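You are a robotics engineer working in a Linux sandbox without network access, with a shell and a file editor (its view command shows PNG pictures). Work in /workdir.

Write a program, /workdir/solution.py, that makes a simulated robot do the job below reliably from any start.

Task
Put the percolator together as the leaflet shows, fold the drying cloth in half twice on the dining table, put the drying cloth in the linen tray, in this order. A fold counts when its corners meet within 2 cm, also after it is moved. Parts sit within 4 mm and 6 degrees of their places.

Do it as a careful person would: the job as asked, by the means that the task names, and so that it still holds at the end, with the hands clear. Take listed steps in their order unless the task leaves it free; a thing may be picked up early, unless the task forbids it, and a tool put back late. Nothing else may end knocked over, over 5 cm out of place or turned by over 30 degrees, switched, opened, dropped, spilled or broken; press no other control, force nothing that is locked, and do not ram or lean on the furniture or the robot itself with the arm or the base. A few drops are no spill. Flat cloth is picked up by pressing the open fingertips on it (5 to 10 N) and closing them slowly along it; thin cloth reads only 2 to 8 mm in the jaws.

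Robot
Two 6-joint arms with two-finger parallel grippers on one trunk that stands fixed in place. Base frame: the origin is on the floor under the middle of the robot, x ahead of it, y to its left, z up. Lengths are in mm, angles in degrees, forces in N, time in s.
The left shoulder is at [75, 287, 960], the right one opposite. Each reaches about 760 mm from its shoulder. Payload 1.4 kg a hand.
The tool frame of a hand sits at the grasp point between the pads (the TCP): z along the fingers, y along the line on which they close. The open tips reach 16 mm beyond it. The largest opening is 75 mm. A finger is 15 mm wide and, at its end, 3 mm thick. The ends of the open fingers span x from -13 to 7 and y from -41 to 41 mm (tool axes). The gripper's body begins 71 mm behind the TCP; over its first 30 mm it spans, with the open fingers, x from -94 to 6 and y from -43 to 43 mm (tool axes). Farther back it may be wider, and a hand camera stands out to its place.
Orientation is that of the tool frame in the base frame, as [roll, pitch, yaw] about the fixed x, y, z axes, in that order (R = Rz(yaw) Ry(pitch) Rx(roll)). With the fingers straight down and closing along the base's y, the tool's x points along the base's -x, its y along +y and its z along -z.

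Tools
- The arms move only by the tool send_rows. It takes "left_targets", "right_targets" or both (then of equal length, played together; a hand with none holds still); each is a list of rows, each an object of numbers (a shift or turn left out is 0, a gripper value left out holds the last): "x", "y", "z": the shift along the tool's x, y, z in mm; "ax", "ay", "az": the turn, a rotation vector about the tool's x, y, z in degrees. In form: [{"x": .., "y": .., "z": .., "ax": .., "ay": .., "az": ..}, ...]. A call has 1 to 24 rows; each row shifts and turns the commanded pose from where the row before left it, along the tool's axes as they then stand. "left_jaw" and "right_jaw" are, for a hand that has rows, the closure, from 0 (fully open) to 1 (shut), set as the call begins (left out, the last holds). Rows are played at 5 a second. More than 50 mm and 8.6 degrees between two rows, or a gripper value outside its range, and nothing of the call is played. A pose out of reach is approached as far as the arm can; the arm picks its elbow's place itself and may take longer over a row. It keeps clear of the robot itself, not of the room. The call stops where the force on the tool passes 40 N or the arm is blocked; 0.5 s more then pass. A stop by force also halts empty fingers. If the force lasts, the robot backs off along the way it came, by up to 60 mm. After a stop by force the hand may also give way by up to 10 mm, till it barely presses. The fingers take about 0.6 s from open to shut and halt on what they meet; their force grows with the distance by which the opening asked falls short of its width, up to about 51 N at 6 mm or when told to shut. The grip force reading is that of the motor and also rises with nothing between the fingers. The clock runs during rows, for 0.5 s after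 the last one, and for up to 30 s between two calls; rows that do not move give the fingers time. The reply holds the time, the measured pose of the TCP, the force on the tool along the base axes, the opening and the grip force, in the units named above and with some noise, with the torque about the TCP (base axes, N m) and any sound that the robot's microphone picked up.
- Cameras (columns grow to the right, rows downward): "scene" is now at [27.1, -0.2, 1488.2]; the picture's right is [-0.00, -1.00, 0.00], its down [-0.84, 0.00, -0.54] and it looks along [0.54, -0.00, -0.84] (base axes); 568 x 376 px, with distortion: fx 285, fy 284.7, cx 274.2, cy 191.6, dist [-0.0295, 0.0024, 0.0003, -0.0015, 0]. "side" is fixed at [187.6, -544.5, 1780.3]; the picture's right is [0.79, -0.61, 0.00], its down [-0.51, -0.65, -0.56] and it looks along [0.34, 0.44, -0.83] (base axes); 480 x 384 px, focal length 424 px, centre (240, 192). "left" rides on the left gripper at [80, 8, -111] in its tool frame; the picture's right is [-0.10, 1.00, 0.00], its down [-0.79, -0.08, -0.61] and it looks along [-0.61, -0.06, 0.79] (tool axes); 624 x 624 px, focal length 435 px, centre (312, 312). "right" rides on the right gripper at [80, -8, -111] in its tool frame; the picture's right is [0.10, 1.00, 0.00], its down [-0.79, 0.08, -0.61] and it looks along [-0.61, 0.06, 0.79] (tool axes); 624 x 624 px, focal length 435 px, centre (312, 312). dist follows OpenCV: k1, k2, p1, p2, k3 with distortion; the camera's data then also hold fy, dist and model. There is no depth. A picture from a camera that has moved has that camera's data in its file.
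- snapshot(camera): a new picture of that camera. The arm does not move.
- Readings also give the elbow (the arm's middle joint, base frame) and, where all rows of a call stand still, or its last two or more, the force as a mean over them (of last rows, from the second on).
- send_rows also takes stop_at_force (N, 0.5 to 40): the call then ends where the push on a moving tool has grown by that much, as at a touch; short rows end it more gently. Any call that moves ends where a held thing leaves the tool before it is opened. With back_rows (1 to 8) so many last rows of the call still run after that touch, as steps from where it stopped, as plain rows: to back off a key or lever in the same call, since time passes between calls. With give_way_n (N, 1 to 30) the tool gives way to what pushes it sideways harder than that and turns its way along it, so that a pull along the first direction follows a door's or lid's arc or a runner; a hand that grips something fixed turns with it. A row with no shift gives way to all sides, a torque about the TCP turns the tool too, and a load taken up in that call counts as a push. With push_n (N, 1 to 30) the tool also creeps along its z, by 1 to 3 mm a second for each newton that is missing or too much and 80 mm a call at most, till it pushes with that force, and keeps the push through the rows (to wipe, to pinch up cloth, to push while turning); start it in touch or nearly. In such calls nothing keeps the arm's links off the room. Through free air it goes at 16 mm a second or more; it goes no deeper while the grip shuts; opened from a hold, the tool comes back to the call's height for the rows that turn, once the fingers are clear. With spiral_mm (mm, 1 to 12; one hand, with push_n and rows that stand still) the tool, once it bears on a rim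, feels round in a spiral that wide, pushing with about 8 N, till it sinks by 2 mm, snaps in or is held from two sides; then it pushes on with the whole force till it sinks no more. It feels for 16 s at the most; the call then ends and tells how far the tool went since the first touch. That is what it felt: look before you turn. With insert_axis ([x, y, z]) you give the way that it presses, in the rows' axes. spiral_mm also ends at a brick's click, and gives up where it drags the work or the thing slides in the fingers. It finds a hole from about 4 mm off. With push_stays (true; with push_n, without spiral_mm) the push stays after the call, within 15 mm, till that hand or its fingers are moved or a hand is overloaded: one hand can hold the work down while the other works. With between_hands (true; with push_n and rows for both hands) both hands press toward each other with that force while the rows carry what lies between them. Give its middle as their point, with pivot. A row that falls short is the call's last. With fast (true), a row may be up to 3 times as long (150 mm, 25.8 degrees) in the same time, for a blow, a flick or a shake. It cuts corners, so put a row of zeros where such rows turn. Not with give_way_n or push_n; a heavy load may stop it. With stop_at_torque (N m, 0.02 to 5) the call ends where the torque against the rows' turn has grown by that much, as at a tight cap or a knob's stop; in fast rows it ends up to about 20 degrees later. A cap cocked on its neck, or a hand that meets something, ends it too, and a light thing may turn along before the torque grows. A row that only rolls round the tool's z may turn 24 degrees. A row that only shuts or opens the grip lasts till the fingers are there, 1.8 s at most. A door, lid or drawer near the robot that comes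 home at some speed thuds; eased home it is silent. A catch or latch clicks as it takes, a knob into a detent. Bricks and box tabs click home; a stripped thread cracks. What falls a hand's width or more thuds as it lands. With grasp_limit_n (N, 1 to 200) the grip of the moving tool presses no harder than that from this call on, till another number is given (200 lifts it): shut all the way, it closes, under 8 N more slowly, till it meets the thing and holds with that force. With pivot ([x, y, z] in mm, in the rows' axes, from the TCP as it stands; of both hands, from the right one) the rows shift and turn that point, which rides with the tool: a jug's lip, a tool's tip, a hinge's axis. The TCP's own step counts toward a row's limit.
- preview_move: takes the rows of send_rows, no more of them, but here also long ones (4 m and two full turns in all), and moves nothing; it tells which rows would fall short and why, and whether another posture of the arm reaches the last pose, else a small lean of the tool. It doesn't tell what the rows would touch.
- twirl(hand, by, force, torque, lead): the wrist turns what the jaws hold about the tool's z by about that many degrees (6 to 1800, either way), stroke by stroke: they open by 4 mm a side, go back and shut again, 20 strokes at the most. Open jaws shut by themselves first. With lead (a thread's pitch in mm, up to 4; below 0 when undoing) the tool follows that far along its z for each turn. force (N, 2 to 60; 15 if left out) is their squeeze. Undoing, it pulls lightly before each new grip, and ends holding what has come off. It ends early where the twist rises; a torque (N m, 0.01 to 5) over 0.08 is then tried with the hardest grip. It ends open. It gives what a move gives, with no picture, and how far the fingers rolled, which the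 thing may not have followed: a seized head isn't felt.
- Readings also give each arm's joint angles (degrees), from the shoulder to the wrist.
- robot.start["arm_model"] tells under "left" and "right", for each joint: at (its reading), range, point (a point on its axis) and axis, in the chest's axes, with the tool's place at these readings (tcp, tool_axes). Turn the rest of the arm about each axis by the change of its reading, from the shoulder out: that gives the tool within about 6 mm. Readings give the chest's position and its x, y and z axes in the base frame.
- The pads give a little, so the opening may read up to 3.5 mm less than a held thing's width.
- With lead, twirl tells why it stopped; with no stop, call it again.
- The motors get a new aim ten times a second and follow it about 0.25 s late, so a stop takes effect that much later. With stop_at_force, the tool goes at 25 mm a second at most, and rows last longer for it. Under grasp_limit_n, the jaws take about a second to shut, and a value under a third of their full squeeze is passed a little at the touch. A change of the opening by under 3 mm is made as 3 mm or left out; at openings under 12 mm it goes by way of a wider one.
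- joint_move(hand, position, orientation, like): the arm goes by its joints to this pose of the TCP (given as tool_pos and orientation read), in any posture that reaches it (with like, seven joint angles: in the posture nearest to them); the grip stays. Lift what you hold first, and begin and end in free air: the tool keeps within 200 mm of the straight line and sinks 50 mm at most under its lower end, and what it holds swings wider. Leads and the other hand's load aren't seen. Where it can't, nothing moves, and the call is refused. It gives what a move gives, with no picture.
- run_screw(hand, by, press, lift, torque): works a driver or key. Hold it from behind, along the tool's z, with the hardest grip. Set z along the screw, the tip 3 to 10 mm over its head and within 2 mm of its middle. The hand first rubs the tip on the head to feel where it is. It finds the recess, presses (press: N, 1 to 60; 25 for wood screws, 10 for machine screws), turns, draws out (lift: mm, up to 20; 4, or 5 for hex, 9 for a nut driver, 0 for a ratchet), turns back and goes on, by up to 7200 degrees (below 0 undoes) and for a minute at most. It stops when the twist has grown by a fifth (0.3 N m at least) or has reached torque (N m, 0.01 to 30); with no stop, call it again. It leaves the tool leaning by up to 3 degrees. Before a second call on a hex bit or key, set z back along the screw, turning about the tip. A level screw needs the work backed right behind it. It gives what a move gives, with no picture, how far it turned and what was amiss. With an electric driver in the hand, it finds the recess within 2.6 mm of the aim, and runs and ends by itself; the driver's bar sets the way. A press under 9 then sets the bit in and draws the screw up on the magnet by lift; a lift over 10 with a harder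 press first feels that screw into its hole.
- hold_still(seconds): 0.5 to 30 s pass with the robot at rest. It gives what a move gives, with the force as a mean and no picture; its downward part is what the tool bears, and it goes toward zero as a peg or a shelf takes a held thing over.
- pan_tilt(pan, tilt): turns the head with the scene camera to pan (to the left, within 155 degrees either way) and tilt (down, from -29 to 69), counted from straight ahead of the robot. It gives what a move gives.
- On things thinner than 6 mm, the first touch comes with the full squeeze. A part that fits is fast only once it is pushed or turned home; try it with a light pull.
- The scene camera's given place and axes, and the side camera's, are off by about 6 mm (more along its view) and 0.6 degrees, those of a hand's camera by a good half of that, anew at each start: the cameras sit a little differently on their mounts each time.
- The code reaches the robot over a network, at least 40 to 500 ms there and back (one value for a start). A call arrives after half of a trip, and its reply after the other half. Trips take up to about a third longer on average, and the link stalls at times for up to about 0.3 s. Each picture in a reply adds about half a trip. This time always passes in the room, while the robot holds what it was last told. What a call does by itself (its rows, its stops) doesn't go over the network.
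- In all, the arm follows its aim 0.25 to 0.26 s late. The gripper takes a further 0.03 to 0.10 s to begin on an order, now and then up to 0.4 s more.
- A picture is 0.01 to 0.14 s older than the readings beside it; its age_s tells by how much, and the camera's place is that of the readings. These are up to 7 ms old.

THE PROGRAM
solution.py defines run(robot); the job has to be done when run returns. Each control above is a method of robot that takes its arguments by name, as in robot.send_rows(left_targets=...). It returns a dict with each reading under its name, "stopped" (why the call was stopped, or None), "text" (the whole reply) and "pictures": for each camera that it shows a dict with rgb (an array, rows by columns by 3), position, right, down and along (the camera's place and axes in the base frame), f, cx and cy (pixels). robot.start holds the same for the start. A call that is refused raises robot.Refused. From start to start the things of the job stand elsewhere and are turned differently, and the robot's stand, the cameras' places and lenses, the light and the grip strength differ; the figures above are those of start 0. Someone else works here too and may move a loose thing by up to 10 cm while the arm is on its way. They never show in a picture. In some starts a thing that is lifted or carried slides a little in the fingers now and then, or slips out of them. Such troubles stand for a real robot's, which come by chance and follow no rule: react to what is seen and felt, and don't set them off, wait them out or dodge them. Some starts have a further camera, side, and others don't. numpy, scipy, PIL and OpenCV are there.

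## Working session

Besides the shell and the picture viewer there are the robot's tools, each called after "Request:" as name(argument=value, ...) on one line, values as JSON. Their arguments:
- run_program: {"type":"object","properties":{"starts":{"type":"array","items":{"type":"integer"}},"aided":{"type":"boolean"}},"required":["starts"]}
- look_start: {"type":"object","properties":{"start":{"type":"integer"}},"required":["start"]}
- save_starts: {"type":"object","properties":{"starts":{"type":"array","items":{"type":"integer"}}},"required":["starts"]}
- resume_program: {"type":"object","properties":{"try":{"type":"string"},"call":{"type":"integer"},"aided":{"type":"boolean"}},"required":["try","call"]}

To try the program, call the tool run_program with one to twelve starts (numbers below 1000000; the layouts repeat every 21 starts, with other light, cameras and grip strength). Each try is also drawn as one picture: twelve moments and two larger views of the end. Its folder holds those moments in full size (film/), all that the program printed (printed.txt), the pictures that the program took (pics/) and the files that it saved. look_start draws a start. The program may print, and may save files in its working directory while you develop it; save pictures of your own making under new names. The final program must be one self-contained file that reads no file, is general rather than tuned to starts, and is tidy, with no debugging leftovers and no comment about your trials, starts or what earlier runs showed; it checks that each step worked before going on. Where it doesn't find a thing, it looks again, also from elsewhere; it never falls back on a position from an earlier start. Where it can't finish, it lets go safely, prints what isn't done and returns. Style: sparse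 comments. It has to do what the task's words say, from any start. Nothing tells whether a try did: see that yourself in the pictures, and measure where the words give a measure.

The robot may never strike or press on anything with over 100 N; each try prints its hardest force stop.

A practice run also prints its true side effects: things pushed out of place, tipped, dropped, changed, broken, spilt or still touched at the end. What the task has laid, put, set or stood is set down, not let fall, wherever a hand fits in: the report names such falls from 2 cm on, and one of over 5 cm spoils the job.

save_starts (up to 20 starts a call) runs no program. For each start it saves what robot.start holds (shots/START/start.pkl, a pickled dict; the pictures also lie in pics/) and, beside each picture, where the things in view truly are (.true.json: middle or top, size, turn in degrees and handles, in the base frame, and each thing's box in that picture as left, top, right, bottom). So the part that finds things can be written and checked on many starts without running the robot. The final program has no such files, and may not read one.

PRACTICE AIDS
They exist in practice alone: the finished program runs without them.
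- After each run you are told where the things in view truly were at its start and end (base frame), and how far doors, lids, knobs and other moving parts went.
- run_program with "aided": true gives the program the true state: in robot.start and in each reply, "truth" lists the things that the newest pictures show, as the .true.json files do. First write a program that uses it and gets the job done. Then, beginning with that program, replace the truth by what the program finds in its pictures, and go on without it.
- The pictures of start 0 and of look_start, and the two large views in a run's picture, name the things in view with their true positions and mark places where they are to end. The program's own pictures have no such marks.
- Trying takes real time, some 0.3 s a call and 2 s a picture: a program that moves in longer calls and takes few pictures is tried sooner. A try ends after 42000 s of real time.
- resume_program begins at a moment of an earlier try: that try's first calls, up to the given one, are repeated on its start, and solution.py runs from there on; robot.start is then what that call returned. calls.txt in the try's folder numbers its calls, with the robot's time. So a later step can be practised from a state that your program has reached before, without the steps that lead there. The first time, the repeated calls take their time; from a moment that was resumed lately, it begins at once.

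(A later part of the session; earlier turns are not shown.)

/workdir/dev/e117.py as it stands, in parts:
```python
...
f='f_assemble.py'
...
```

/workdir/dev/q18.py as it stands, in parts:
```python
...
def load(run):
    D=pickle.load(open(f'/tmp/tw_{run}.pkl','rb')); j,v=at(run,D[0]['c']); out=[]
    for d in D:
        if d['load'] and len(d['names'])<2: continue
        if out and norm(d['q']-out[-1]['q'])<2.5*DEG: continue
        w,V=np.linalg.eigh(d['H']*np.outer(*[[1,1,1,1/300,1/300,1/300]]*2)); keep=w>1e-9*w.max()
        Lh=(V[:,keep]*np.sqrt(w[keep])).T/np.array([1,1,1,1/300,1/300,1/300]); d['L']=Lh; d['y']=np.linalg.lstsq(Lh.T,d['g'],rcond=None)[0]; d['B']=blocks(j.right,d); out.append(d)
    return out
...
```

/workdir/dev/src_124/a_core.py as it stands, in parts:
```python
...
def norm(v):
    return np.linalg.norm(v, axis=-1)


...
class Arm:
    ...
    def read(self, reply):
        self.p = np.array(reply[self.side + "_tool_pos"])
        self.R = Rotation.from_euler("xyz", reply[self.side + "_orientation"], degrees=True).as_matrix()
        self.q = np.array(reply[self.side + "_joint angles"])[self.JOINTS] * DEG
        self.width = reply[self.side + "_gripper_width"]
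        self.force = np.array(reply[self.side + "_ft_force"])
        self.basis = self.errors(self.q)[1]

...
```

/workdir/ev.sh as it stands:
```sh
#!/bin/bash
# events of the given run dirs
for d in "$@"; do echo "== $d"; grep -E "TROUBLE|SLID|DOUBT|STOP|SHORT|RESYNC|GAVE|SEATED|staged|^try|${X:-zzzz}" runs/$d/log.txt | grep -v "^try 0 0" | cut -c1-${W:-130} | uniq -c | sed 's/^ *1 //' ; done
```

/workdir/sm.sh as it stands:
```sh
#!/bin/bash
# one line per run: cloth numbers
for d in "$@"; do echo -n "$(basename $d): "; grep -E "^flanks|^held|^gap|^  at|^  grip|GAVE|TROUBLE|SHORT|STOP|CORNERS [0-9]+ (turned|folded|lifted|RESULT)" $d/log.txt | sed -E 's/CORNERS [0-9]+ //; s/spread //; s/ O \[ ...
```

Request:
run_program(starts=[158,159,160,161,162,163,164,165,166,167,168,169], aided=true)

```text
start 158: the program ran to its end; ended at 479 s after 332 calls; force stops 0; side effects: none; picture: runs/124_start158/film.png
truly, at the start (base frame, mm): coffee pot middle [409.0, -320.0, 807.0], turned 5.0 degrees; pump stem middle [387.0, -435.0, 815.0], turned -87.0 degrees; copper spring middle [530.0, -322.0, 760.0], turned -108.0 degrees; coffee filter cup middle [260.0, -467.0, 770.0], turned -25.0 degrees; spreader plate middle [255.0, -256.0, 757.0], turned -78.0 degrees; coffee pot lid middle [578.0, -406.0, 773.0], turned -170.0 degrees; amber knob middle [251.0, -361.0, 765.0], turned -64.0 degrees; drying cloth middle [401.0, -11.0, 751.0], its own corners [[270.0, -227.0, 751.0], [551.0, -206.0, 751.0], [525.0, 196.0, 751.0], [245.0, 174.0, 751.0]], 100% lying open; dining table top [471.0, -20.0, 750.0], turned -90.0 degrees; linen tray top [441.0, 362.0, 757.0], turned -91.0 degrees; leaflet middle [654.0, -23.0, 883.0], turned -91.0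 degrees; linen tray middle [441.0, 362.0, 765.0], turned -91.0 degrees
truly, at the end (base frame, mm): coffee pot middle [409.0, -320.0, 807.0], turned 5.0 degrees; pump stem middle [411.0, -320.0, 819.0], turned -67.0 degrees; copper spring middle [411.0, -320.0, 815.0], turned -116.0 degrees; coffee filter cup middle [411.0, -320.0, 845.0], turned 21.0 degrees; spreader plate middle [411.0, -321.0, 872.0], turned -134.0 degrees; coffee pot lid middle [411.0, -320.0, 881.0], turned -162.0 degrees; amber knob middle [411.0, -320.0, 910.0], turned 1.0 degrees; drying cloth middle [428.0, 382.0, 761.0], its own corners [[529.0, 440.0, 758.0], [526.0, 442.0, 759.0], [526.0, 440.0, 761.0], [522.0, 444.0, 762.0]], 26% lying open; dining table top [471.0, -20.0, 750.0], turned -90.0 degrees; linen tray top [441.0, 362.0, 757.0], turned -91.0 degrees; linen tray middle [441.0, 362.0, 765.0], turned -91.0 degrees
Done.

start 159: the program ran to its end; ended at 517 s after 353 calls; force stops 0; side effects: none; picture: runs/124_start159/film.png
truly, at the start (base frame, mm): coffee pot middle [463.0, -155.0, 807.0], turned 12.0 degrees; pump stem middle [478.0, -303.0, 815.0], turned -65.0 degrees; copper spring middle [589.0, -136.0, 760.0], turned 115.0 degrees; coffee filter cup middle [268.0, -305.0, 770.0], turned 46.0 degrees; spreader plate middle [301.0, -109.0, 757.0], turned -103.0 degrees; coffee pot lid middle [708.0, -190.0, 773.0], turned 161.0 degrees; amber knob middle [299.0, -194.0, 765.0], turned -120.0 degrees; drying cloth middle [414.0, 125.0, 751.0], its own corners [[275.0, -86.0, 754.0], [555.0, -76.0, 751.0], [547.0, 327.0, 751.0], [266.0, 317.0, 751.0]], 100% lying open; dining table top [521.0, 130.0, 750.0], turned -90.0 degrees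; linen tray top [474.0, 523.0, 757.0], turned -96.0 degrees; leaflet middle [696.0, 147.0, 883.0], turned -85.0 degrees
truly, at the end (base frame, mm): coffee pot middle [464.0, -156.0, 807.0], turned 12.0 degrees; pump stem middle [465.0, -155.0, 819.0], turned -43.0 degrees; copper spring middle [466.0, -156.0, 815.0], turned 176.0 degrees; coffee filter cup middle [466.0, -155.0, 845.0], turned 38.0 degrees; spreader plate middle [466.0, -155.0, 872.0], turned -122.0 degrees; coffee pot lid middle [465.0, -155.0, 881.0], turned 171.0 degrees; amber knob middle [465.0, -156.0, 910.0], turned -164.0 degrees; drying cloth middle [480.0, 539.0, 762.0], its own corners [[582.0, 587.0, 758.0], [577.0, 588.0, 760.0], [588.0, 584.0, 760.0], [585.0, 587.0, 762.0]], 27% lying open; dining table top [521.0, 130.0, 750.0], turned -90.0 degrees; linen tray top [474.0, 523.0, 757.0], turned -96.0 degrees; linen tray middle [474.0, 523.0, 765.0], turned -96.0 degrees
Done.

start 160: the program ran to its end; ended at 539 s after 350 calls; force stops 0; side effects: none; picture: runs/124_start160/film.png
truly, at the start (base frame, mm): coffee pot middle [439.0, -365.0, 807.0], turned 0.0 degrees; pump stem middle [422.0, -497.0, 815.0], turned -149.0 degrees; copper spring middle [591.0, -331.0, 760.0], turned -139.0 degrees; coffee filter cup middle [297.0, -524.0, 770.0], turned -81.0 degrees; spreader plate middle [298.0, -348.0, 757.0], turned -81.0 degrees; coffee pot lid middle [688.0, -450.0, 773.0], turned 131.0 degrees; amber knob middle [305.0, -447.0, 765.0], turned 81.0 degrees; drying cloth middle [438.0, -80.0, 751.0], its own corners [[284.0, -280.0, 751.0], [564.0, -290.0, 751.0], [586.0, 112.0, 751.0], [304.0, 122.0, 751.0]], 100% lying open; dining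 table top [521.0, -70.0, 750.0], turned -90.0 degrees; linen tray top [467.0, 276.0, 757.0], turned -96.0 degrees; linen tray middle [467.0, 276.0, 765.0], turned -96.0 degrees
truly, at the end (base frame, mm): coffee pot middle [439.0, -365.0, 807.0], turned 0.0 degrees; pump stem middle [442.0, -366.0, 819.0], turned -130.0 degrees; copper spring middle [443.0, -366.0, 815.0], turned -110.0 degrees; coffee filter cup middle [442.0, -365.0, 845.0], turned -47.0 degrees; spreader plate middle [443.0, -366.0, 872.0], turned -33.0 degrees; coffee pot lid middle [441.0, -365.0, 881.0], turned 135.0 degrees; amber knob middle [442.0, -365.0, 910.0], turned 102.0 degrees; drying cloth middle [456.0, 288.0, 762.0], its own corners [[569.0, 322.0, 758.0], [564.0, 325.0, 760.0], [560.0, 331.0, 761.0], [556.0, 340.0, 762.0]], 27% lying open; dining table top [521.0, -70.0, 750.0], turned -90.0 degrees; linen tray top [467.0, 276.0, 757.0], turned -96.0 degrees; linen tray middle [467.0, 276.0, 765.0], turned -96.0 degrees
Done.

start 161: the program ran to its end; ended at 474 s after 329 calls; force stops 0; side effects: none; picture: runs/124_start161/film.png
truly, at the start (base frame, mm): coffee pot middle [443.0, -269.0, 807.0], turned -1.0 degrees; pump stem middle [530.0, -390.0, 815.0], turned -69.0 degrees; copper spring middle [561.0, -259.0, 760.0], turned 77.0 degrees; coffee filter cup middle [286.0, -436.0, 770.0], turned -164.0 degrees; spreader plate middle [286.0, -257.0, 757.0], turned 105.0 degrees; coffee pot lid middle [667.0, -417.0, 773.0], turned -93.0 degrees; amber knob middle [390.0, -364.0, 765.0], turned -108.0 degrees; drying cloth middle [412.0, 1.0, 751.0], its own corners [[253.0, -195.0, 751.0], [533.0, -213.0, 751.0], [564.0, 189.0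, 751.0], [283.0, 206.0, 751.0]], 100% lying open; dining table top [521.0, -20.0, 750.0], turned -90.0 degrees; linen tray top [466.0, 351.0, 757.0], turned -82.0 degrees
truly, at the end (base frame, mm): coffee pot middle [443.0, -269.0, 807.0], turned -1.0 degrees; pump stem middle [444.0, -269.0, 819.0], turned -54.0 degrees; copper spring middle [444.0, -269.0, 815.0], turned 47.0 degrees; coffee filter cup middle [445.0, -269.0, 845.0], turned -128.0 degrees; spreader plate middle [445.0, -269.0, 872.0], turned 50.0 degrees; coffee pot lid middle [444.0, -269.0, 881.0], turned -78.0 degrees; amber knob middle [445.0, -269.0, 910.0], turned -73.0 degrees; drying cloth middle [452.0, 363.0, 762.0], its own corners [[545.0, 426.0, 758.0], [537.0, 430.0, 760.0], [546.0, 432.0, 760.0], [548.0, 434.0, 762.0]], 28% lying open; dining table top [521.0, -20.0, 750.0], turned -90.0 degrees; linen tray top [466.0, 351.0, 757.0], turned -82.0 degrees; linen tray middle [466.0, 351.0, 765.0], turned -82.0 degrees
Done.

start 162: the program ran to its end; ended at 492 s after 325 calls; force stops 0; side effects: none; picture: runs/124_start162/film.png
truly, at the start (base frame, mm): coffee pot middle [435.0, -353.0, 807.0], turned 12.0 degrees; pump stem middle [692.0, -374.0, 815.0], turned 28.0 degrees; copper spring middle [301.0, -282.0, 760.0], turned 6.0 degrees; coffee filter cup middle [345.0, -510.0, 770.0], turned -155.0 degrees; spreader plate middle [282.0, -351.0, 757.0], turned 24.0 degrees; coffee pot lid middle [573.0, -501.0, 773.0], turned 179.0 degrees; amber knob middle [295.0, -421.0, 765.0], turned -81.0 degrees; drying cloth middle [457.0, -56.0, 751.0], its own corners [[312.0, -263.0, 751.0], [593.0, -261.0, 751.0], [596.0, 142.0, 751.0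], [314.0, 140.0, 751.0]], 100% lying open; dining table top [521.0, -70.0, 750.0], turned -90.0 degrees; linen tray top [491.0, 305.0, 757.0], turned -108.0 degrees; linen tray middle [491.0, 305.0, 765.0], turned -108.0 degrees
truly, at the end (base frame, mm): coffee pot middle [435.0, -353.0, 807.0], turned 12.0 degrees; pump stem middle [437.0, -354.0, 819.0], turned 27.0 degrees; copper spring middle [437.0, -355.0, 815.0], turned -9.0 degrees; coffee filter cup middle [437.0, -355.0, 845.0], turned -127.0 degrees; spreader plate middle [437.0, -355.0, 872.0], turned 101.0 degrees; coffee pot lid middle [437.0, -354.0, 881.0], turned -169.0 degrees; amber knob middle [437.0, -354.0, 910.0], turned -62.0 degrees; drying cloth middle [480.0, 329.0, 762.0], its own corners [[593.0, 344.0, 758.0], [586.0, 356.0, 760.0], [597.0, 356.0, 762.0], [592.0, 363.0, 762.0]], 27% lying open; dining table top [521.0, -70.0, 750.0], turned -90.0 degrees; linen tray top [491.0, 305.0, 757.0], turned -108.0 degrees
Done.

start 163: the program ran to its end; ended at 560 s after 337 calls; force stops 0; side effects: none; picture: runs/124_start163/film.png
truly, at the start (base frame, mm): coffee pot middle [496.0, -295.0, 807.0], turned 9.0 degrees; pump stem middle [468.0, -444.0, 815.0], turned -78.0 degrees; copper spring middle [665.0, -277.0, 760.0], turned 85.0 degrees; coffee filter cup middle [365.0, -463.0, 770.0], turned -82.0 degrees; spreader plate middle [346.0, -265.0, 757.0], turned -80.0 degrees; coffee pot lid middle [767.0, -355.0, 773.0], turned -67.0 degrees; amber knob middle [342.0, -349.0, 765.0], turned 96.0 degrees; drying cloth middle [505.0, -23.0, 751.0], its own corners [[378.0, -241.0, 751.0], [657.0, -215.0, 751.0], [626.0, 186.0, 751.0], [346.0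, 160.0, 751.0]], 100% lying open; dining table top [571.0, -20.0, 750.0], turned -90.0 degrees; linen tray top [510.0, 322.0, 757.0], turned -92.0 degrees; linen tray middle [510.0, 322.0, 765.0], turned -92.0 degrees
truly, at the end (base frame, mm): coffee pot middle [496.0, -295.0, 807.0], turned 9.0 degrees; pump stem middle [498.0, -295.0, 819.0], turned -59.0 degrees; copper spring middle [499.0, -294.0, 815.0], turned 23.0 degrees; coffee filter cup middle [498.0, -294.0, 845.0], turned -55.0 degrees; spreader plate middle [498.0, -295.0, 872.0], turned -114.0 degrees; coffee pot lid middle [498.0, -295.0, 881.0], turned -62.0 degrees; amber knob middle [498.0, -295.0, 910.0], turned 128.0 degrees; drying cloth middle [499.0, 340.0, 762.0], its own corners [[600.0, 396.0, 758.0], [593.0, 398.0, 760.0], [595.0, 402.0, 761.0], [590.0, 406.0, 763.0]], 26% lying open; dining table top [571.0, -20.0, 750.0], turned -90.0 degrees; linen tray top [510.0, 322.0, 757.0], turned -92.0 degrees
Done.

start 164: the program ran to its end; ended at 537 s after 402 calls; force stops 0; side effects: none; picture: runs/124_start164/film.png
truly, at the start (base frame, mm): coffee pot middle [499.0, -245.0, 807.0], turned 0.0 degrees; pump stem middle [492.0, -393.0, 815.0], turned -61.0 degrees; copper spring middle [652.0, -221.0, 760.0], turned 150.0 degrees; coffee filter cup middle [367.0, -369.0, 770.0], turned -5.0 degrees; spreader plate middle [362.0, -236.0, 757.0], turned -90.0 degrees; coffee pot lid middle [634.0, -376.0, 773.0], turned 157.0 degrees; amber knob middle [335.0, -303.0, 765.0], turned -93.0 degrees; drying cloth middle [488.0, 49.0, 751.0], its own corners [[350.0, -162.0, 751.0], [631.0, -151.0, 751.0], [620.0, 252.0, 751.0], [339.0, 240.0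, 751.0]], 100% lying open; dining table top [571.0, 30.0, 750.0], turned -90.0 degrees; linen tray top [508.0, 390.0, 757.0], turned -96.0 degrees
truly, at the end (base frame, mm): coffee pot middle [499.0, -245.0, 807.0], turned 0.0 degrees; pump stem middle [501.0, -244.0, 819.0], turned -42.0 degrees; copper spring middle [501.0, -245.0, 815.0], turned 120.0 degrees; coffee filter cup middle [501.0, -244.0, 845.0], turned 16.0 degrees; spreader plate middle [502.0, -245.0, 872.0], turned -84.0 degrees; coffee pot lid middle [501.0, -245.0, 881.0], turned 171.0 degrees; amber knob middle [500.0, -245.0, 910.0], turned -74.0 degrees; drying cloth middle [501.0, 410.0, 762.0], its own corners [[606.0, 463.0, 758.0], [599.0, 466.0, 760.0], [596.0, 465.0, 762.0], [598.0, 468.0, 763.0]], 27% lying open; dining table top [571.0, 30.0, 750.0], turned -90.0 degrees; linen tray top [508.0, 390.0, 757.0], turned -96.0 degrees; linen tray middle [508.0, 390.0, 765.0], turned -96.0 degrees
Done.

start 165: the program ran to its end; ended at 479 s after 344 calls; force stops 0; side effects: none; picture: runs/124_start165/film.png
truly, at the start (base frame, mm): coffee pot middle [437.0, -325.0, 807.0], turned 0.0 degrees; pump stem middle [499.0, -453.0, 815.0], turned -41.0 degrees; copper spring middle [386.0, -228.0, 760.0], turned 151.0 degrees; coffee filter cup middle [295.0, -472.0, 770.0], turned 66.0 degrees; spreader plate middle [260.0, -292.0, 757.0], turned 141.0 degrees; coffee pot lid middle [645.0, -385.0, 773.0], turned 121.0 degrees; amber knob middle [284.0, -394.0, 765.0], turned 105.0 degrees; drying cloth middle [454.0, -6.0, 751.0], its own corners [[299.0, -206.0, 751.0], [580.0, -217.0, 751.0], [602.0, 185.0, 751.0], [320.0, 196.0, 751.0]],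 100% lying open; dining table top [521.0, -20.0, 750.0], turned -90.0 degrees; linen tray top [509.0, 374.0, 757.0], turned -81.0 degrees
truly, at the end (base frame, mm): coffee pot middle [438.0, -326.0, 807.0], turned -1.0 degrees; pump stem middle [440.0, -327.0, 819.0], turned -27.0 degrees; copper spring middle [440.0, -327.0, 815.0], turned 137.0 degrees; coffee filter cup middle [440.0, -327.0, 845.0], turned 98.0 degrees; spreader plate middle [440.0, -327.0, 872.0], turned 85.0 degrees; coffee pot lid middle [440.0, -326.0, 881.0], turned 114.0 degrees; amber knob middle [440.0, -326.0, 910.0], turned 144.0 degrees; drying cloth middle [500.0, 393.0, 762.0], its own corners [[589.0, 461.0, 758.0], [580.0, 466.0, 760.0], [586.0, 470.0, 762.0], [582.0, 474.0, 762.0]], 27% lying open; dining table top [521.0, -20.0, 750.0], turned -90.0 degrees; linen tray top [509.0, 374.0, 757.0], turned -81.0 degrees; linen tray middle [509.0, 374.0, 765.0], turned -81.0 degrees
Done.

start 166: the program ran to its end; ended at 561 s after 355 calls; force stops 0; side effects: none; picture: runs/124_start166/film.png
truly, at the start (base frame, mm): coffee pot middle [526.0, -344.0, 807.0], turned 17.0 degrees; pump stem middle [431.0, -492.0, 815.0], turned 76.0 degrees; copper spring middle [631.0, -187.0, 760.0], turned 167.0 degrees; coffee filter cup middle [322.0, -528.0, 770.0], turned -69.0 degrees; spreader plate middle [339.0, -305.0, 757.0], turned -98.0 degrees; coffee pot lid middle [626.0, -494.0, 773.0], turned -91.0 degrees; amber knob middle [329.0, -422.0, 765.0], turned -71.0 degrees; drying cloth middle [458.0, -64.0, 751.0], its own corners [[320.0, -275.0, 751.0], [601.0, -264.0, 751.0], [590.0, 139.0, 751.0], [309.0, 127.0, 751.0]], 100% lying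 open; dining table top [571.0, -70.0, 750.0], turned -90.0 degrees; linen tray top [527.0, 277.0, 757.0], turned -95.0 degrees; linen tray middle [527.0, 277.0, 765.0], turned -95.0 degrees
truly, at the end (base frame, mm): coffee pot middle [526.0, -344.0, 807.0], turned 17.0 degrees; pump stem middle [528.0, -343.0, 819.0], turned 99.0 degrees; copper spring middle [529.0, -343.0, 815.0], turned 153.0 degrees; coffee filter cup middle [528.0, -343.0, 845.0], turned -34.0 degrees; spreader plate middle [529.0, -343.0, 872.0], turned -102.0 degrees; coffee pot lid middle [527.0, -343.0, 881.0], turned -80.0 degrees; amber knob middle [527.0, -343.0, 910.0], turned -53.0 degrees; drying cloth middle [523.0, 297.0, 762.0], its own corners [[630.0, 342.0, 758.0], [623.0, 346.0, 759.0], [625.0, 347.0, 761.0], [627.0, 349.0, 762.0]], 27% lying open; dining table top [571.0, -70.0, 750.0], turned -90.0 degrees; linen tray top [527.0, 277.0, 757.0], turned -95.0 degrees
Done.

start 167: the program ran to its end; ended at 505 s after 327 calls; force stops 0; side effects: none; picture: runs/124_start167/film.png
truly, at the start (base frame, mm): coffee pot middle [496.0, -326.0, 807.0], turned 2.0 degrees; pump stem middle [479.0, -459.0, 815.0], turned -103.0 degrees; copper spring middle [572.0, -228.0, 760.0], turned 54.0 degrees; coffee filter cup middle [353.0, -439.0, 770.0], turned 122.0 degrees; spreader plate middle [340.0, -262.0, 757.0], turned -155.0 degrees; coffee pot lid middle [723.0, -344.0, 773.0], turned 106.0 degrees; amber knob middle [336.0, -357.0, 765.0], turned 110.0 degrees; drying cloth middle [475.0, -9.0, 751.0], its own corners [[326.0, -214.0, 751.0], [608.0, -216.0, 751.0], [617.0, 187.0, 751.0], [335.0, 189.0, 751.0]], 100% lying open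; dining table top [571.0, -20.0, 750.0], turned -90.0 degrees; linen tray top [539.0, 365.0, 757.0], turned -66.0 degrees
truly, at the end (base frame, mm): coffee pot middle [497.0, -325.0, 807.0], turned 2.0 degrees; pump stem middle [499.0, -326.0, 819.0], turned -84.0 degrees; copper spring middle [500.0, -326.0, 815.0], turned 32.0 degrees; coffee filter cup middle [499.0, -326.0, 845.0], turned 144.0 degrees; spreader plate middle [499.0, -326.0, 872.0], turned -163.0 degrees; coffee pot lid middle [498.0, -325.0, 881.0], turned 87.0 degrees; amber knob middle [498.0, -325.0, 910.0], turned 148.0 degrees; drying cloth middle [522.0, 380.0, 762.0], its own corners [[596.0, 470.0, 758.0], [586.0, 471.0, 760.0], [586.0, 471.0, 761.0], [587.0, 473.0, 763.0]], 27% lying open; dining table top [571.0, -20.0, 750.0], turned -90.0 degrees; linen tray top [539.0, 365.0, 757.0], turned -66.0 degrees
Done.

start 168: the program ran to its end; ended at 504 s after 345 calls; force stops 0; side effects: none; picture: runs/124_start168/film.png
truly, at the start (base frame, mm): coffee pot middle [544.0, -252.0, 807.0], turned 20.0 degrees; pump stem middle [502.0, -402.0, 815.0], turned -65.0 degrees; copper spring middle [732.0, -223.0, 760.0], turned 150.0 degrees; coffee filter cup middle [314.0, -327.0, 770.0], turned -10.0 degrees; spreader plate middle [393.0, -233.0, 757.0], turned -92.0 degrees; coffee pot lid middle [647.0, -412.0, 773.0], turned -112.0 degrees; amber knob middle [399.0, -338.0, 765.0], turned 63.0 degrees; drying cloth middle [493.0, 45.0, 751.0], its own corners [[339.0, -155.0, 751.0], [619.0, -165.0, 751.0], [641.0, 237.0, 751.0], [359.0, 247.0, 751.0]], 100% lying open; dining table top [571.0, 30.0, 750.0], turned -90.0 degrees; linen tray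 top [539.0, 421.0, 757.0], turned -98.0 degrees
truly, at the end (base frame, mm): coffee pot middle [544.0, -252.0, 807.0], turned 20.0 degrees; pump stem middle [547.0, -253.0, 819.0], turned -46.0 degrees; copper spring middle [547.0, -253.0, 815.0], turned 120.0 degrees; coffee filter cup middle [547.0, -252.0, 845.0], turned 1.0 degrees; spreader plate middle [547.0, -253.0, 872.0], turned -107.0 degrees; coffee pot lid middle [546.0, -252.0, 881.0], turned -96.0 degrees; amber knob middle [547.0, -252.0, 910.0], turned 85.0 degrees; drying cloth middle [537.0, 434.0, 762.0], its own corners [[643.0, 480.0, 758.0], [635.0, 485.0, 760.0], [636.0, 484.0, 761.0], [637.0, 488.0, 763.0]], 27% lying open; dining table top [571.0, 30.0, 750.0], turned -90.0 degrees; linen tray top [539.0, 421.0, 757.0], turned -98.0 degrees; linen tray middle [539.0, 421.0, 765.0], turned -98.0 degrees
Done.

start 169: the program ran to its end; ended at 603 s after 336 calls; force stops 0; side effects: none; picture: runs/124_start169/film.png
truly, at the start (base frame, mm): coffee pot middle [507.0, -254.0, 807.0], turned 1.0 degrees; pump stem middle [470.0, -411.0, 815.0], turned -105.0 degrees; copper spring middle [635.0, -153.0, 760.0], turned -149.0 degrees; coffee filter cup middle [356.0, -335.0, 770.0], turned -121.0 degrees; spreader plate middle [315.0, -232.0, 757.0], turned -161.0 degrees; coffee pot lid middle [706.0, -316.0, 773.0], turned -22.0 degrees; amber knob middle [565.0, -398.0, 765.0], turned -72.0 degrees; drying cloth middle [446.0, 39.0, 751.0], its own corners [[295.0, -163.0, 751.0], [576.0, -169.0, 751.0], [591.0, 233.0, 751.0], [309.0, 239.0, 751.0]], 100% lying open; dining table top [571.0, 30.0, 750.0], turned -90.0 degrees; linen tray top [465.0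, 404.0, 757.0], turned -74.0 degrees
truly, at the end (base frame, mm): coffee pot middle [507.0, -254.0, 807.0], turned 1.0 degrees; pump stem middle [509.0, -254.0, 819.0], turned -83.0 degrees; copper spring middle [510.0, -254.0, 815.0], turned -147.0 degrees; coffee filter cup middle [509.0, -254.0, 845.0], turned -108.0 degrees; spreader plate middle [510.0, -255.0, 872.0], turned -155.0 degrees; coffee pot lid middle [508.0, -254.0, 881.0], turned -25.0 degrees; amber knob middle [508.0, -255.0, 910.0], turned -55.0 degrees; drying cloth middle [458.0, 420.0, 762.0], its own corners [[537.0, 503.0, 758.0], [529.0, 503.0, 760.0], [544.0, 502.0, 759.0], [538.0, 504.0, 762.0]], 27% lying open; dining table top [571.0, 30.0, 750.0], turned -90.0 degrees; linen tray top [465.0, 404.0, 757.0], turned -74.0 degrees; linen tray middle [465.0, 404.0, 765.0], turned -74.0 degrees
Done.
```

```bash
cd /workdir; ./sm.sh runs/124_*; ls runs/124_start160 | grep -v -E "^[vs][0-9]" ; cd runs; ../ev.sh 2>/dev/null; cd ..; for s in 158 159 160 161 162 163 164 165 166 167 168 169; do ./ev.sh 124_start$s | grep -v SEATED; done
```

```text
124_start158: flanks [121 114 120 116] -4.6|turned [-6 -6 -2]|held [21 0. -17] 2.8|gap 36|gap 37|folded 12 rel [[-5 -7 -2] [-5 0 2] [0 3 2]]|at 48| grip 3.8|lifted 15|RESULT 9 rel [[3 -2 -1] [0 -2 2] [-4 2 3]]|

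124_start159: flanks [121 115 117 115] -0.41|turned [0 -5 -2]|held [26 0. -13] 2.5|gap 20|gap 21|folded 10 rel [[-1 -8 -2] [2 -5 1] [2 -9 3]]|at 43| grip 4.0|lifted 9|RESULT 12 rel [[5 -1 -2] [11 -4 0] [8 -1 2]]|

124_start160: flanks [120 114 120 116] -10|turned [-7 -7 -2]|held [23 0. -28] 2.5|gap 30|gap 28|folded 21 rel [[-5 -10 -2] [5 8 1] [7 2 3]]|at 40| grip 4.1|lifted 24|RESULT 23 rel [[5 -3 -2] [-4 6 1] [-8 15 2]]|

124_start161: flanks [121 115 118 116] -0.0|turned [-8 -6 -2]|held [24 0. -21] 2.6|gap 15|gap 16|folded 11 rel [[-5 -9 -1] [0 -7 2] [2 -10 3]]|at 47| grip 3.6|lifted 12|RESULT 12 rel [[8 -4 -2] [9 2 0] [11 4 2]]|

124_start162: flanks [120 115 119 117] 0.23|turned [-14 -6 0]|held [22 0. -21] 2.7|gap 22|gap 21|folded 20 rel [[-13 -10 -1] [3 -6 1] [7 -7 2]]|at 40|STOP (left hand): the held thing left the tool| grip 4.2|lifted 23|RESULT 19 rel [[7 -12 -2] [11 0 2] [6 7 2]]|

124_start163: flanks [121 113 119 116] 0.33|turned [-5 -4 -2]|held [24 0. -19] 2.6|gap 30|gap 32|folded 11 rel [[-4 -9 -2] [2 0 1] [3 -3 3]]|at 43| grip 4.0|lifted 14|RESULT 15 rel [[7 -2 -2] [2 4 1] [-3 8 3]]|

124_start164: flanks [120 114 118 114] 0.05|turned [-3 -6 -2]|held [26 0. -16] 2.6|gap 25|gap 26|folded 14 rel [[-3 -9 -2] [-1 5 1] [0 -3 3]]|at 42| grip 3.8|lifted 13|RESULT 11 rel [[7 -3 -2] [-3 -1 2] [-1 2 3]]|

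124_start165: STOP (right hand): the held thing left the tool|TROUBLE the right arm was stopped on its way: (right hand): the held thing left the tool|flanks [120 113 118 116] -0.2|turned [-11 -5 -1]|held [26 0. -17] 2.5|gap 21|gap 23|folded 18 rel [[-10 -10 -2] [4 -2 1] [7 -5 3]]|at 38| grip 4.0|lifted 19|RESULT 15 rel [[9 -5 -2] [6 4 2] [2 8 2]]|

124_start166: STOP (right hand): the held thing left the tool|TROUBLE the lid slipped out|SHORT right the arm can't take that pose from this posture; short by 8.0 mm and 0.0 degrees)|flanks [120 116 119 116] -4.65|turned [-4 -7 -2]|held [23 0. -23] 2.6|gap 43|gap 48|folded 10 rel [[-4 -9 -2] [-2 -3 0] [3 -4 2]]|at 39| grip 4.5|lifted 11|RESULT 9 rel [[7 -4 -1] [2 1 2] [4 3 3]]|

124_start167: flanks [120 115 118 115] -0.16|turned [-6 -6 -2]|held [26 0. -19] 2.7|gap 25|gap 25|folded 12 rel [[-5 -10 -2] [0 1 1] [3 -2 3]]|at 39| grip 4.2|lifted 13|RESULT 11 rel [[10 -1 -2] [0 0 1] [1 2 3]]|

124_start168: flanks [121 114 118 116] 0.07|turned [-3 -6 -3]|held [22 0. -16] 2.4|gap 42|gap 43|folded 10 rel [[-3 -9 -2] [-2 0 1] [0 -6 3]]|at 43| grip 3.8|lifted 10|RESULT 11 rel [[8 -5 -2] [1 -1 1] [2 3 3]]|

124_start169: TROUBLE the plate is not where it was|flanks [120 115 117 116] -0.07|turned [-4 -6 -2]|held [20 0. -14] 2.5|gap 14|gap 15|folded 10 rel [[-4 -9 -2] [-3 -7 1] [-1 -7 2]]|at 42| grip 3.6|lifted 10|RESULT 15 rel [[8 0 -2] [15 -1 -1] [9 1 2]]|

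calls.txt
film
film.png
k111_cup.pkl
k148_plate.pkl
k177_lid.pkl
k206_knob.pkl
k237_assembled.pkl
k239_flat.pkl
k277_turned.pkl
k301_folded.pkl
k333_scooped.pkl
k38_stem.pkl
k80_spring.pkl
log.txt
pics
printed.txt
solution.py
== 124_start158
RESYNC [-0.58  2.25 -6.65] [0.12 0.33 0.26]
RESYNC [-0.12 -0.19  7.  ] [-0.49 -0.69 -0.32]
== 124_start159
plan staged 0.0 21.88 0.0 22.72 [ 483.62 -303.98  749.98]
RESYNC [0.99 0.57 8.02] [ 0.39 -1.27  0.03]
RESYNC [-1.81 -0.95 -8.  ] [-0.78  1.73 -0.31]
== 124_start160
== 124_start161
== 124_start162
SLID [ 4.4   0.13  0.28 -0.01  0.01] [ 8.29 -0.14 -3.94  0.02  0.06]
SLID [ 8.29 -0.14 -3.94  0.02  0.06] [ 9.52  0.59 -5.63 -0.02  0.04]
STOP stopped in row 2 (left hand): the held thing left the tool; the commanded pose is now the measured one
RESYNC [-3.42  4.25 30.05] [-4.33  6.17 -1.29]
== 124_start163
SLID [ 7.34 -0.51  0.25  0.02 -0.02] [ 9.76 -0.31 -1.37 -0.01 -0.11]
RESYNC [ 3.48 -1.62  8.28] [-0.2  -1.29 -0.15]
RESYNC [-7.51 -0.41 -3.28] [ 0.18  1.75 -0.12]
== 124_start164
SLID [ 4.26 -0.99  1.9   0.01 -0.05] [ 6.44 -0.63 -1.43  0.02 -0.06]
SLID [ 6.44 -0.63 -1.43  0.02 -0.06] [ 7.69 -0.06 -2.5  -0.02 -0.07]
try 1 0
try -1 0
try 0 1
try 0 -1
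SLID [ 7.69 -0.06 -2.5  -0.02 -0.07] [ 7.51 -1.47 -2.32  0.03 -0.03]
== 124_start165
SLID [1.93 0.   0.   0.   0.  ] [ 0.57 -0.15  2.51 -0.02  0.05]
STOP stopped in row 8 (right hand): the held thing left the tool; the commanded pose is now the measured one
TROUBLE the right arm was stopped on its way: stopped in row 8 (right hand): the held thing left the tool; the commanded pose is n
== 124_start166
DOUBT stem 0.49
SLID [ 7.25 -0.48  2.1  -0.01 -0.04] [ 6.86 -1.55  1.72  0.04 -0.07]
STOP stopped in row 4 (right hand): the held thing left the tool; the commanded pose is now the measured one
TROUBLE the lid slipped out
SHORT right hand out of reach, approached as far as the arm can: row 6 (row 6: the arm can't take that pose from this posture; sho
SLID [ 6.8   0.01 -1.37 -0.01 -0.02] [ 5.64 -0.09  0.52 -0.01  0.02]
== 124_start167
SLID [2.22 0.   0.   0.   0.  ] [ 0.7  -0.81  8.26  0.02 -0.05]
RESYNC [ 3.47 -0.55  6.7 ] [ 0.04 -1.48 -0.06]
RESYNC [-9.8  -2.86 -4.32] [ 0.09  2.12 -0.22]
== 124_start168
plan staged 45.0 10.2 0.5 16.45 [ 502.59 -404.27  750.03]
plan staged 45.0 10.2 0.0 15.95 [ 560.71 -409.34  750.03]
RESYNC [2.53 2.49 6.65] [-0.14 -1.46  0.17]
RESYNC [-6.55 -2.81 -4.3 ] [-0.04  1.62 -0.13]
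== 124_start169
SLID [ 7.56 -0.4   0.23  0.02 -0.01] [ 8.33 -0.73 -0.92  0.01 -0.03]
DOUBT plate 0.04
TROUBLE the plate is not where it was
RESYNC [ 3.   -0.36  6.59] [ 0.43 -1.27  0.09]
RESYNC [-8.33 -0.38 -7.23] [-0.26  1.27 -0.14]
```

```bash
cd /workdir && grep -E "^tray fit|CORNERS.*(RESULT|folded|turned|held)|^lying|^held|^flap|^pack|^length" runs/124_start160/log.txt | cut -c1-220; cat > dev/q26.py <<'EOF'
import glob,re,sys,numpy as np,itertools
np.set_printoptions(suppress=True,precision=1,linewidth=200)
rows=[]
for d in sorted(sum([glob.glob(f'/workdir/runs/{r}_*') for r in sys.argv[1:]],[])):
    t=open(d+'/log.txt').read()
    def rel(tag):
        m=re.findall(r'CORNERS \d+ '+tag+r' spread \d+ O \[([^]]*)\] rel (\[\[.*?\]\])',t)
        return (np.array(m[-1][0].split(),float),np.array(eval(m[-1][1]),float)[:,:2]) if m else (None,None)
    (o,f),(_,r),(ot,tu)=rel('folded'),rel('RESULT'),rel('turned')
    if f is None or r is None: continue
    y=float(re.findall(r'tray fit .*?\[\s*\S+\s+\S+\s+(\S+?)\s*\]',t)[-1]); y=(np.degrees(y)+90)%180-90+4+90
    c,s=np.cos(np.radians(y)),np.sin(np.radians(y)); r=r@np.array([[c,-s],[s,c]])
    ly=np.array(re.findall(r'lying \[([^]]*)\]',t)[-1].split(),float)
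    held=np.array(re.findall(r'\nheld \[([^]]*)\]',t)[-1].split(),float)
    if np.abs(r).max()>30: continue
    rows.append((d[-12:],f,r,tu[0],(ly-ot)[:2],(o-ot)[:2],held[[0,2]]))
    print(d[-12:],'turned',tu[0],'fold',f.ravel(),'res',r.ravel(),'lyerr',(ly-ot)[:2],'moved',(o-ot)[:2],'held',held[[0,2]])
F=np.array([r[1] for r in rows]);R=np.array([r[2] for r in rows])
print(len(F),'fold mean',F.mean(0).ravel(),'sd',F.std(0).ravel());print('res mean',R.mean(0).ravel(),'sd',R.std(0).ravel())
def spread(X,s):
    P=np.concatenate([np.zeros((len(X),1,2)),X+np.array([[0,0],s,s])],1); return np.linalg.norm(P[:,:,None]-P[:,None],axis=-1).max((1,2))
for sy in (2,0,-2,-4):
    print(sy,[f'{np.mean(spread(F,[sx,sy])**4)**.25:.1f}/{np.mean(spread(R,[sx,sy])**4)**.25:.1f}' for sx in (2,0,-2,-4,-6,-8)])
import pickle; pickle.dump(rows,open('/tmp/rows.pkl','wb'))
EOF
python3 dev/q26.py 113 119 124
```

```text
tray fit {'tray': 0.6682034} [455.41 276.7   -0.11] [467.0, 276.0, 0.0] tilt 0
tray fit {'tray': 0.6765463} [450.51 272.35  -0.11] [467.0, 276.0, 0.0] tilt 0
tray fit {'tray': 0.63768256} [450.38 272.38  -0.11] [467.0, 276.0, 0.0] tilt 0
tray fit {'tray': 0.64277214} [456.11 277.83  -0.1 ] [467.0, 276.0, 0.0] tilt 0
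tray fit {'tray': 0.68454677} [455.61 278.97  -0.1 ] [467.0, 276.0, 0.0] tilt 0
flap [ 438.4  -133.65  750.  ] -4.0 0.88
CORNERS 277 turned spread 148 O [ 437. -140.    3.] rel [[-7, -7, -2], [-9, 117, 79], [-7, 107, 82]] 43 [2, -10, 3] L [433.  57. 184.] 2.1 R [ 253. -455.  235.] 19.1
lying [ 436.98 -135.77  750.  ] 85.55 hang [  -4.06  -85.8  -100.43]
CORNERS 288 held spread 197 O [ 435. -137.    3.] rel [[-5, -10, -2], [10, 133, 123], [4, 130, 136]] 43 [-6, -3, 13] L [365.  55. 158.] 2.1 R [432.  21. 118.] 2.5
held [ 23.5   0.  -28. ] 2.5 [ 23.59   6.63 -16.98] [ 22.18  -2.42 -28.38]
tray fit {'tray': 0.66907567} [459.58 278.21  -0.1 ] [467.0, 276.0, 0.0] tilt 0
pack shift [1.97 5.41 0.  ]
flap [ 447.95 -127.36  750.  ] -2.45 0.93
CORNERS 307 folded spread 21 O [ 435. -137.    3.] rel [[-5, -10, -2], [5, 8, 1], [7, 2, 3]] 43 [2, -6, 2] L [409.  20. 152.] 74.8 R [ 396. -142.   89.] 12.7
length -8.96 181.63 [-134.17   -3.5 ] 86.74
CORNERS 348 RESULT spread 23 O [558. 323.  10.] rel [[5, -3, -2], [-4, 6, 1], [-8, 15, 2]] 43 [-4, 9, 1] L [411. 284. 160.] 75.0 R [ 191. -519.  255.] 0.0
tray fit {'tray': 0.7632141} [459.66 278.5   -0.1 ] [467.0, 276.0, 0.0] tilt 0
113_start137 turned [-5. -7.] fold [ -4. -10.   0.  -5.   3.  -6.] res [ -3.4  -6.8  -1.7 -10.9   1.5  -9.1] lyerr [-0.1  0.9] moved [-1.  3.] held [ 23.5 -15.5]
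113_start138 turned [ 0. -5.] fold [ -1.  -8.   3.  -6.   7. -11.] res [ -1.8  -5.1  -0.6 -10.    2.4 -10.9] lyerr [ 0.9 -0.9] moved [0. 3.] held [ 26.  -15.5]
113_start139 turned [-7. -7.] fold [ -5. -11.   3.   5.   4.  -6.] res [-5.6 -9.2  4.8  6.2  7.1 -1.7] lyerr [1.4 2.9] moved [-1.  4.] held [ 23. -27.]
113_start140 turned [-3. -6.] fold [-3. -9.  0. -4.  1. -7.] res [ -4.   -9.4  -3.7 -12.5   1.7  -6.5] lyerr [-0.6  0.5] moved [0. 3.] held [ 24.5 -23. ]
113_start141 turned [-16.  -8.] fold [-16.  -8.   0.  -1.   4.   1.] res [-12.9  -2.1   1.2  -0.7   7.3   3.8] lyerr [-1.1 -1.8] moved [0. 0.] held [ 24. -25.]
113_start142 turned [-5. -6.] fold [-4. -9.  3. -2.  5. -6.] res [-3.8 -8.7  3.5 -5.3  6.7 -3.6] lyerr [0.7 1.4] moved [-1.  3.] held [ 23. -20.]
113_start143 turned [-2. -6.] fold [-2. -8. -3. -6.  1. -4.] res [ -2.8  -8.1  -3.7 -11.1   1.2  -6. ] lyerr [1.7 3.4] moved [0. 2.] held [ 23.5 -16.5]
119_start148 turned [-3. -6.] fold [-3. -9. -1. -2.  1. -5.] res [ -4.7 -10.    1.2  -2.6   3.1  -3.2] lyerr [0.4 0.1] moved [0. 2.] held [ 26.5 -14. ]
119_start149 turned [-5. -6.] fold [-4. -9.  3. -1.  5. -3.] res [-5.3 -8.5  0.6 -7.   6.1 -1.5] lyerr [-0.6  1.1] moved [-1.  3.] held [ 28.5 -21. ]
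119_start150 turned [-6. -7.] fold [ -4. -10.   4.  -2.   5.  -6.] res [-5.  -8.5  4.8 -2.5  7.  -0.8] lyerr [1.4 1.4] moved [-1.  3.] held [ 30.5 -18. ]
119_start151 turned [-6. -6.] fold [ -5.  -9.  -4. -11.  -2. -13.] res [ -4.7  -7.1  -5.5 -13.4  -1.  -10.4] lyerr [-3.6 -7.3] moved [-1.  3.] held [ 26.5 -13.5]
119_start152 turned [-5. -6.] fold [ -5. -10.  -1.  -7.   4.  -7.] res [ -5.8 -10.2  -0.   -6.1   4.4  -3.8] lyerr [ 0.2 -0.9] moved [0. 4.] held [ 30.  -19.5]
119_start153 turned [-7. -5.] fold [ -6. -11.  -2.   1.   1.  -5.] res [-4.7 -9.1 -1.   1.   4.  -0.9] lyerr [-4.7  2.1] moved [-1.  6.] held [ 29.5 -23.5]
119_start155 turned [-4. -6.] fold [-4. -8. -3. -3. -1. -6.] res [-5.6 -8.1 -2.3 -6.7 -1.5 -7.9] lyerr [-1.4 -0.2] moved [-1. -2.] held [ 20. -17.]
119_start156 turned [-4. -7.] fold [-4. -9.  3. -1.  5. -9.] res [-4.3 -8.1  4.8 -1.3  6.7 -1.9] lyerr [1.9 0.9] moved [0. 3.] held [ 23.5 -17.5]
124_start158 turned [-6. -6.] fold [-5. -7. -5.  0.  0.  3.] res [-2.2 -2.9 -2.   0.1  2.3  3.9] lyerr [-0.4  3.4] moved [-1.  1.] held [ 21.5 -17.5]
124_start159 turned [ 0. -5.] fold [-1. -8.  2. -5.  2. -9.] res [ -0.8  -5.   -3.6 -11.2  -0.7  -8. ] lyerr [2.2 0.3] moved [1. 5.] held [ 26. -13.]
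124_start160 turned [-7. -7.] fold [ -5. -10.   5.   8.   7.   2.] res [-2.8 -5.1  5.9  4.2 14.8  8.4] lyerr [-0.   4.2] moved [-2.  3.] held [ 23.5 -28. ]
124_start161 turned [-8. -6.] fold [ -5.  -9.   0.  -7.   2. -10.] res [ -5.6  -7.    0.1  -9.2   1.6 -11.6] lyerr [-3.7  0.3] moved [-2.  4.] held [ 24. -21.]
124_start162 turned [-14.  -6.] fold [-13. -10.   3.  -6.   7.  -7.] res [-10.1  -9.6   2.5 -10.7   8.2  -4.2] lyerr [-0.  1.] moved [-1.  4.] held [ 22.5 -21. ]
124_start163 turned [-5. -4.] fold [-4. -9.  2.  0.  3. -3.] res [-2.3 -6.9  3.9 -2.2  8.1  2.7] lyerr [-2.8  3.1] moved [-1.  5.] held [ 24.5 -19. ]
124_start164 turned [-3. -6.] fold [-3. -9. -1.  5.  0. -3.] res [-3. -7. -1.  3.  2.  1.] lyerr [ 0.3 -0. ] moved [0. 3.] held [ 26.5 -16. ]
124_start165 turned [-11.  -5.] fold [-10. -10.   4.  -2.   7.  -5.] res [-6.9 -7.6  2.5 -6.8  7.3 -3.8] lyerr [-0.2  0.2] moved [-1.  5.] held [ 26.5 -17. ]
124_start166 turned [-4. -7.] fold [-4. -9. -2. -3.  3. -4.] res [-3.9 -7.1  1.  -2.   3.1 -3.9] lyerr [ 0.8 -0.4] moved [0. 2.] held [ 23.  -23.5]
124_start167 turned [-6. -6.] fold [ -5. -10.   0.   1.   3.  -2.] res [-5.6 -8.4  0.   0.   1.3 -1.8] lyerr [0.1 1.3] moved [-1.  4.] held [ 26.5 -19.5]
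124_start168 turned [-3. -6.] fold [-3. -9. -2.  0.  0. -6.] res [-4.4 -8.3 -0.9 -1.1  3.1 -1.8] lyerr [-0.1  0.1] moved [0. 3.] held [ 22.5 -16.5]
124_start169 turned [-4. -6.] fold [-4. -9. -3. -7. -1. -7.] res [ -2.7  -7.5  -6.1 -13.7  -2.1  -8.8] lyerr [1.1 1. ] moved [0. 4.] held [ 20.  -14.5]
27 fold mean [-4.9 -9.1  0.3 -2.3  2.8 -5.3] sd [3.2 0.9 2.7 4.1 2.6 3.6]
res mean [-4.6 -7.5  0.2 -4.9  3.9 -3.4] sd [2.4 1.9 3.2 5.6 3.7 4.8]
2 ['16.1/16.3', '15.1/15.1', '14.3/14.1', '13.6/13.5', '13.4/13.3', '13.7/13.7']
0 ['15.3/15.7', '14.2/14.6', '13.4/13.7', '12.8/13.3', '12.9/13.4', '13.2/13.8']
-2 ['14.9/15.5', '13.9/14.5', '13.1/13.8', '12.7/13.6', '12.9/13.9', '13.4/14.5']
-4 ['15.0/15.7', '14.0/14.9', '13.3/14.4', '13.1/14.4', '13.4/14.8', '14.0/15.5']
```

```bash
cd /workdir && cat > /tmp/r.py <<'EOF'
import pickle,numpy as np
np.set_printoptions(suppress=True,precision=2,linewidth=200)
rows=pickle.load(open('/tmp/rows.pkl','rb'))
F=np.array([r[1] for r in rows]);R=np.array([r[2] for r in rows]);T=np.array([r[3] for r in rows]);E=np.array([r[4] for r in rows]);M=np.array([r[5] for r in rows]);H=np.array([r[6] for r in rows])
print(H.mean(0),H.std(0),E.mean(0),E.std(0))
for nm,X in(('fold',F),('res',R)):
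  for k in(0,1):
    y=X[:,1:,k].mean(1)
    for lab,A in(('held',H-[24,-19]),('held+ly',np.c_[H-[24,-19],E]),('held+ly+T',np.c_[H-[24,-19],E,T[:,0]+5])):
        A=np.c_[np.ones(len(A)),A]; c=np.linalg.lstsq(A,y,rcond=None)[0]; print(nm,'xy'[k],lab,c,'sd',y.std().round(2),(y-A@c).std().round(2))
EOF
python3 /tmp/r.py
```

```text
[ 24.8 -19. ] [2.71 3.95] [-0.24  0.68] [1.7  2.12]
fold x held [ 1.36  0.25 -0.25] sd 2.58 2.29
fold x held+ly [ 1.37  0.33 -0.28  0.64  0.11] sd 2.58 1.98
fold x held+ly+T [ 1.18  0.36 -0.16  0.74  0.2  -0.25] sd 2.58 1.85
fold y held [-3.74 -0.07 -0.47] sd 3.53 2.98
fold y held+ly [-4.39  0.06 -0.32  0.04  0.83] sd 3.53 2.5
fold y held+ly+T [-4.48  0.07 -0.26  0.08  0.87 -0.11] sd 3.53 2.48
res x held [ 1.88  0.21 -0.52] sd 3.32 2.57
res x held+ly [ 1.68  0.29 -0.48  0.37  0.33] sd 3.32 2.36
res x held+ly+T [ 1.41  0.33 -0.32  0.51  0.45 -0.35] sd 3.32 2.14
res y held [-4.32  0.19 -0.68] sd 4.92 4.09
res y held+ly [-4.91  0.32 -0.54  0.11  0.78] sd 4.92 3.78
res y held+ly+T [-5.05  0.34 -0.45  0.19  0.84 -0.18] sd 4.92 3.74
```

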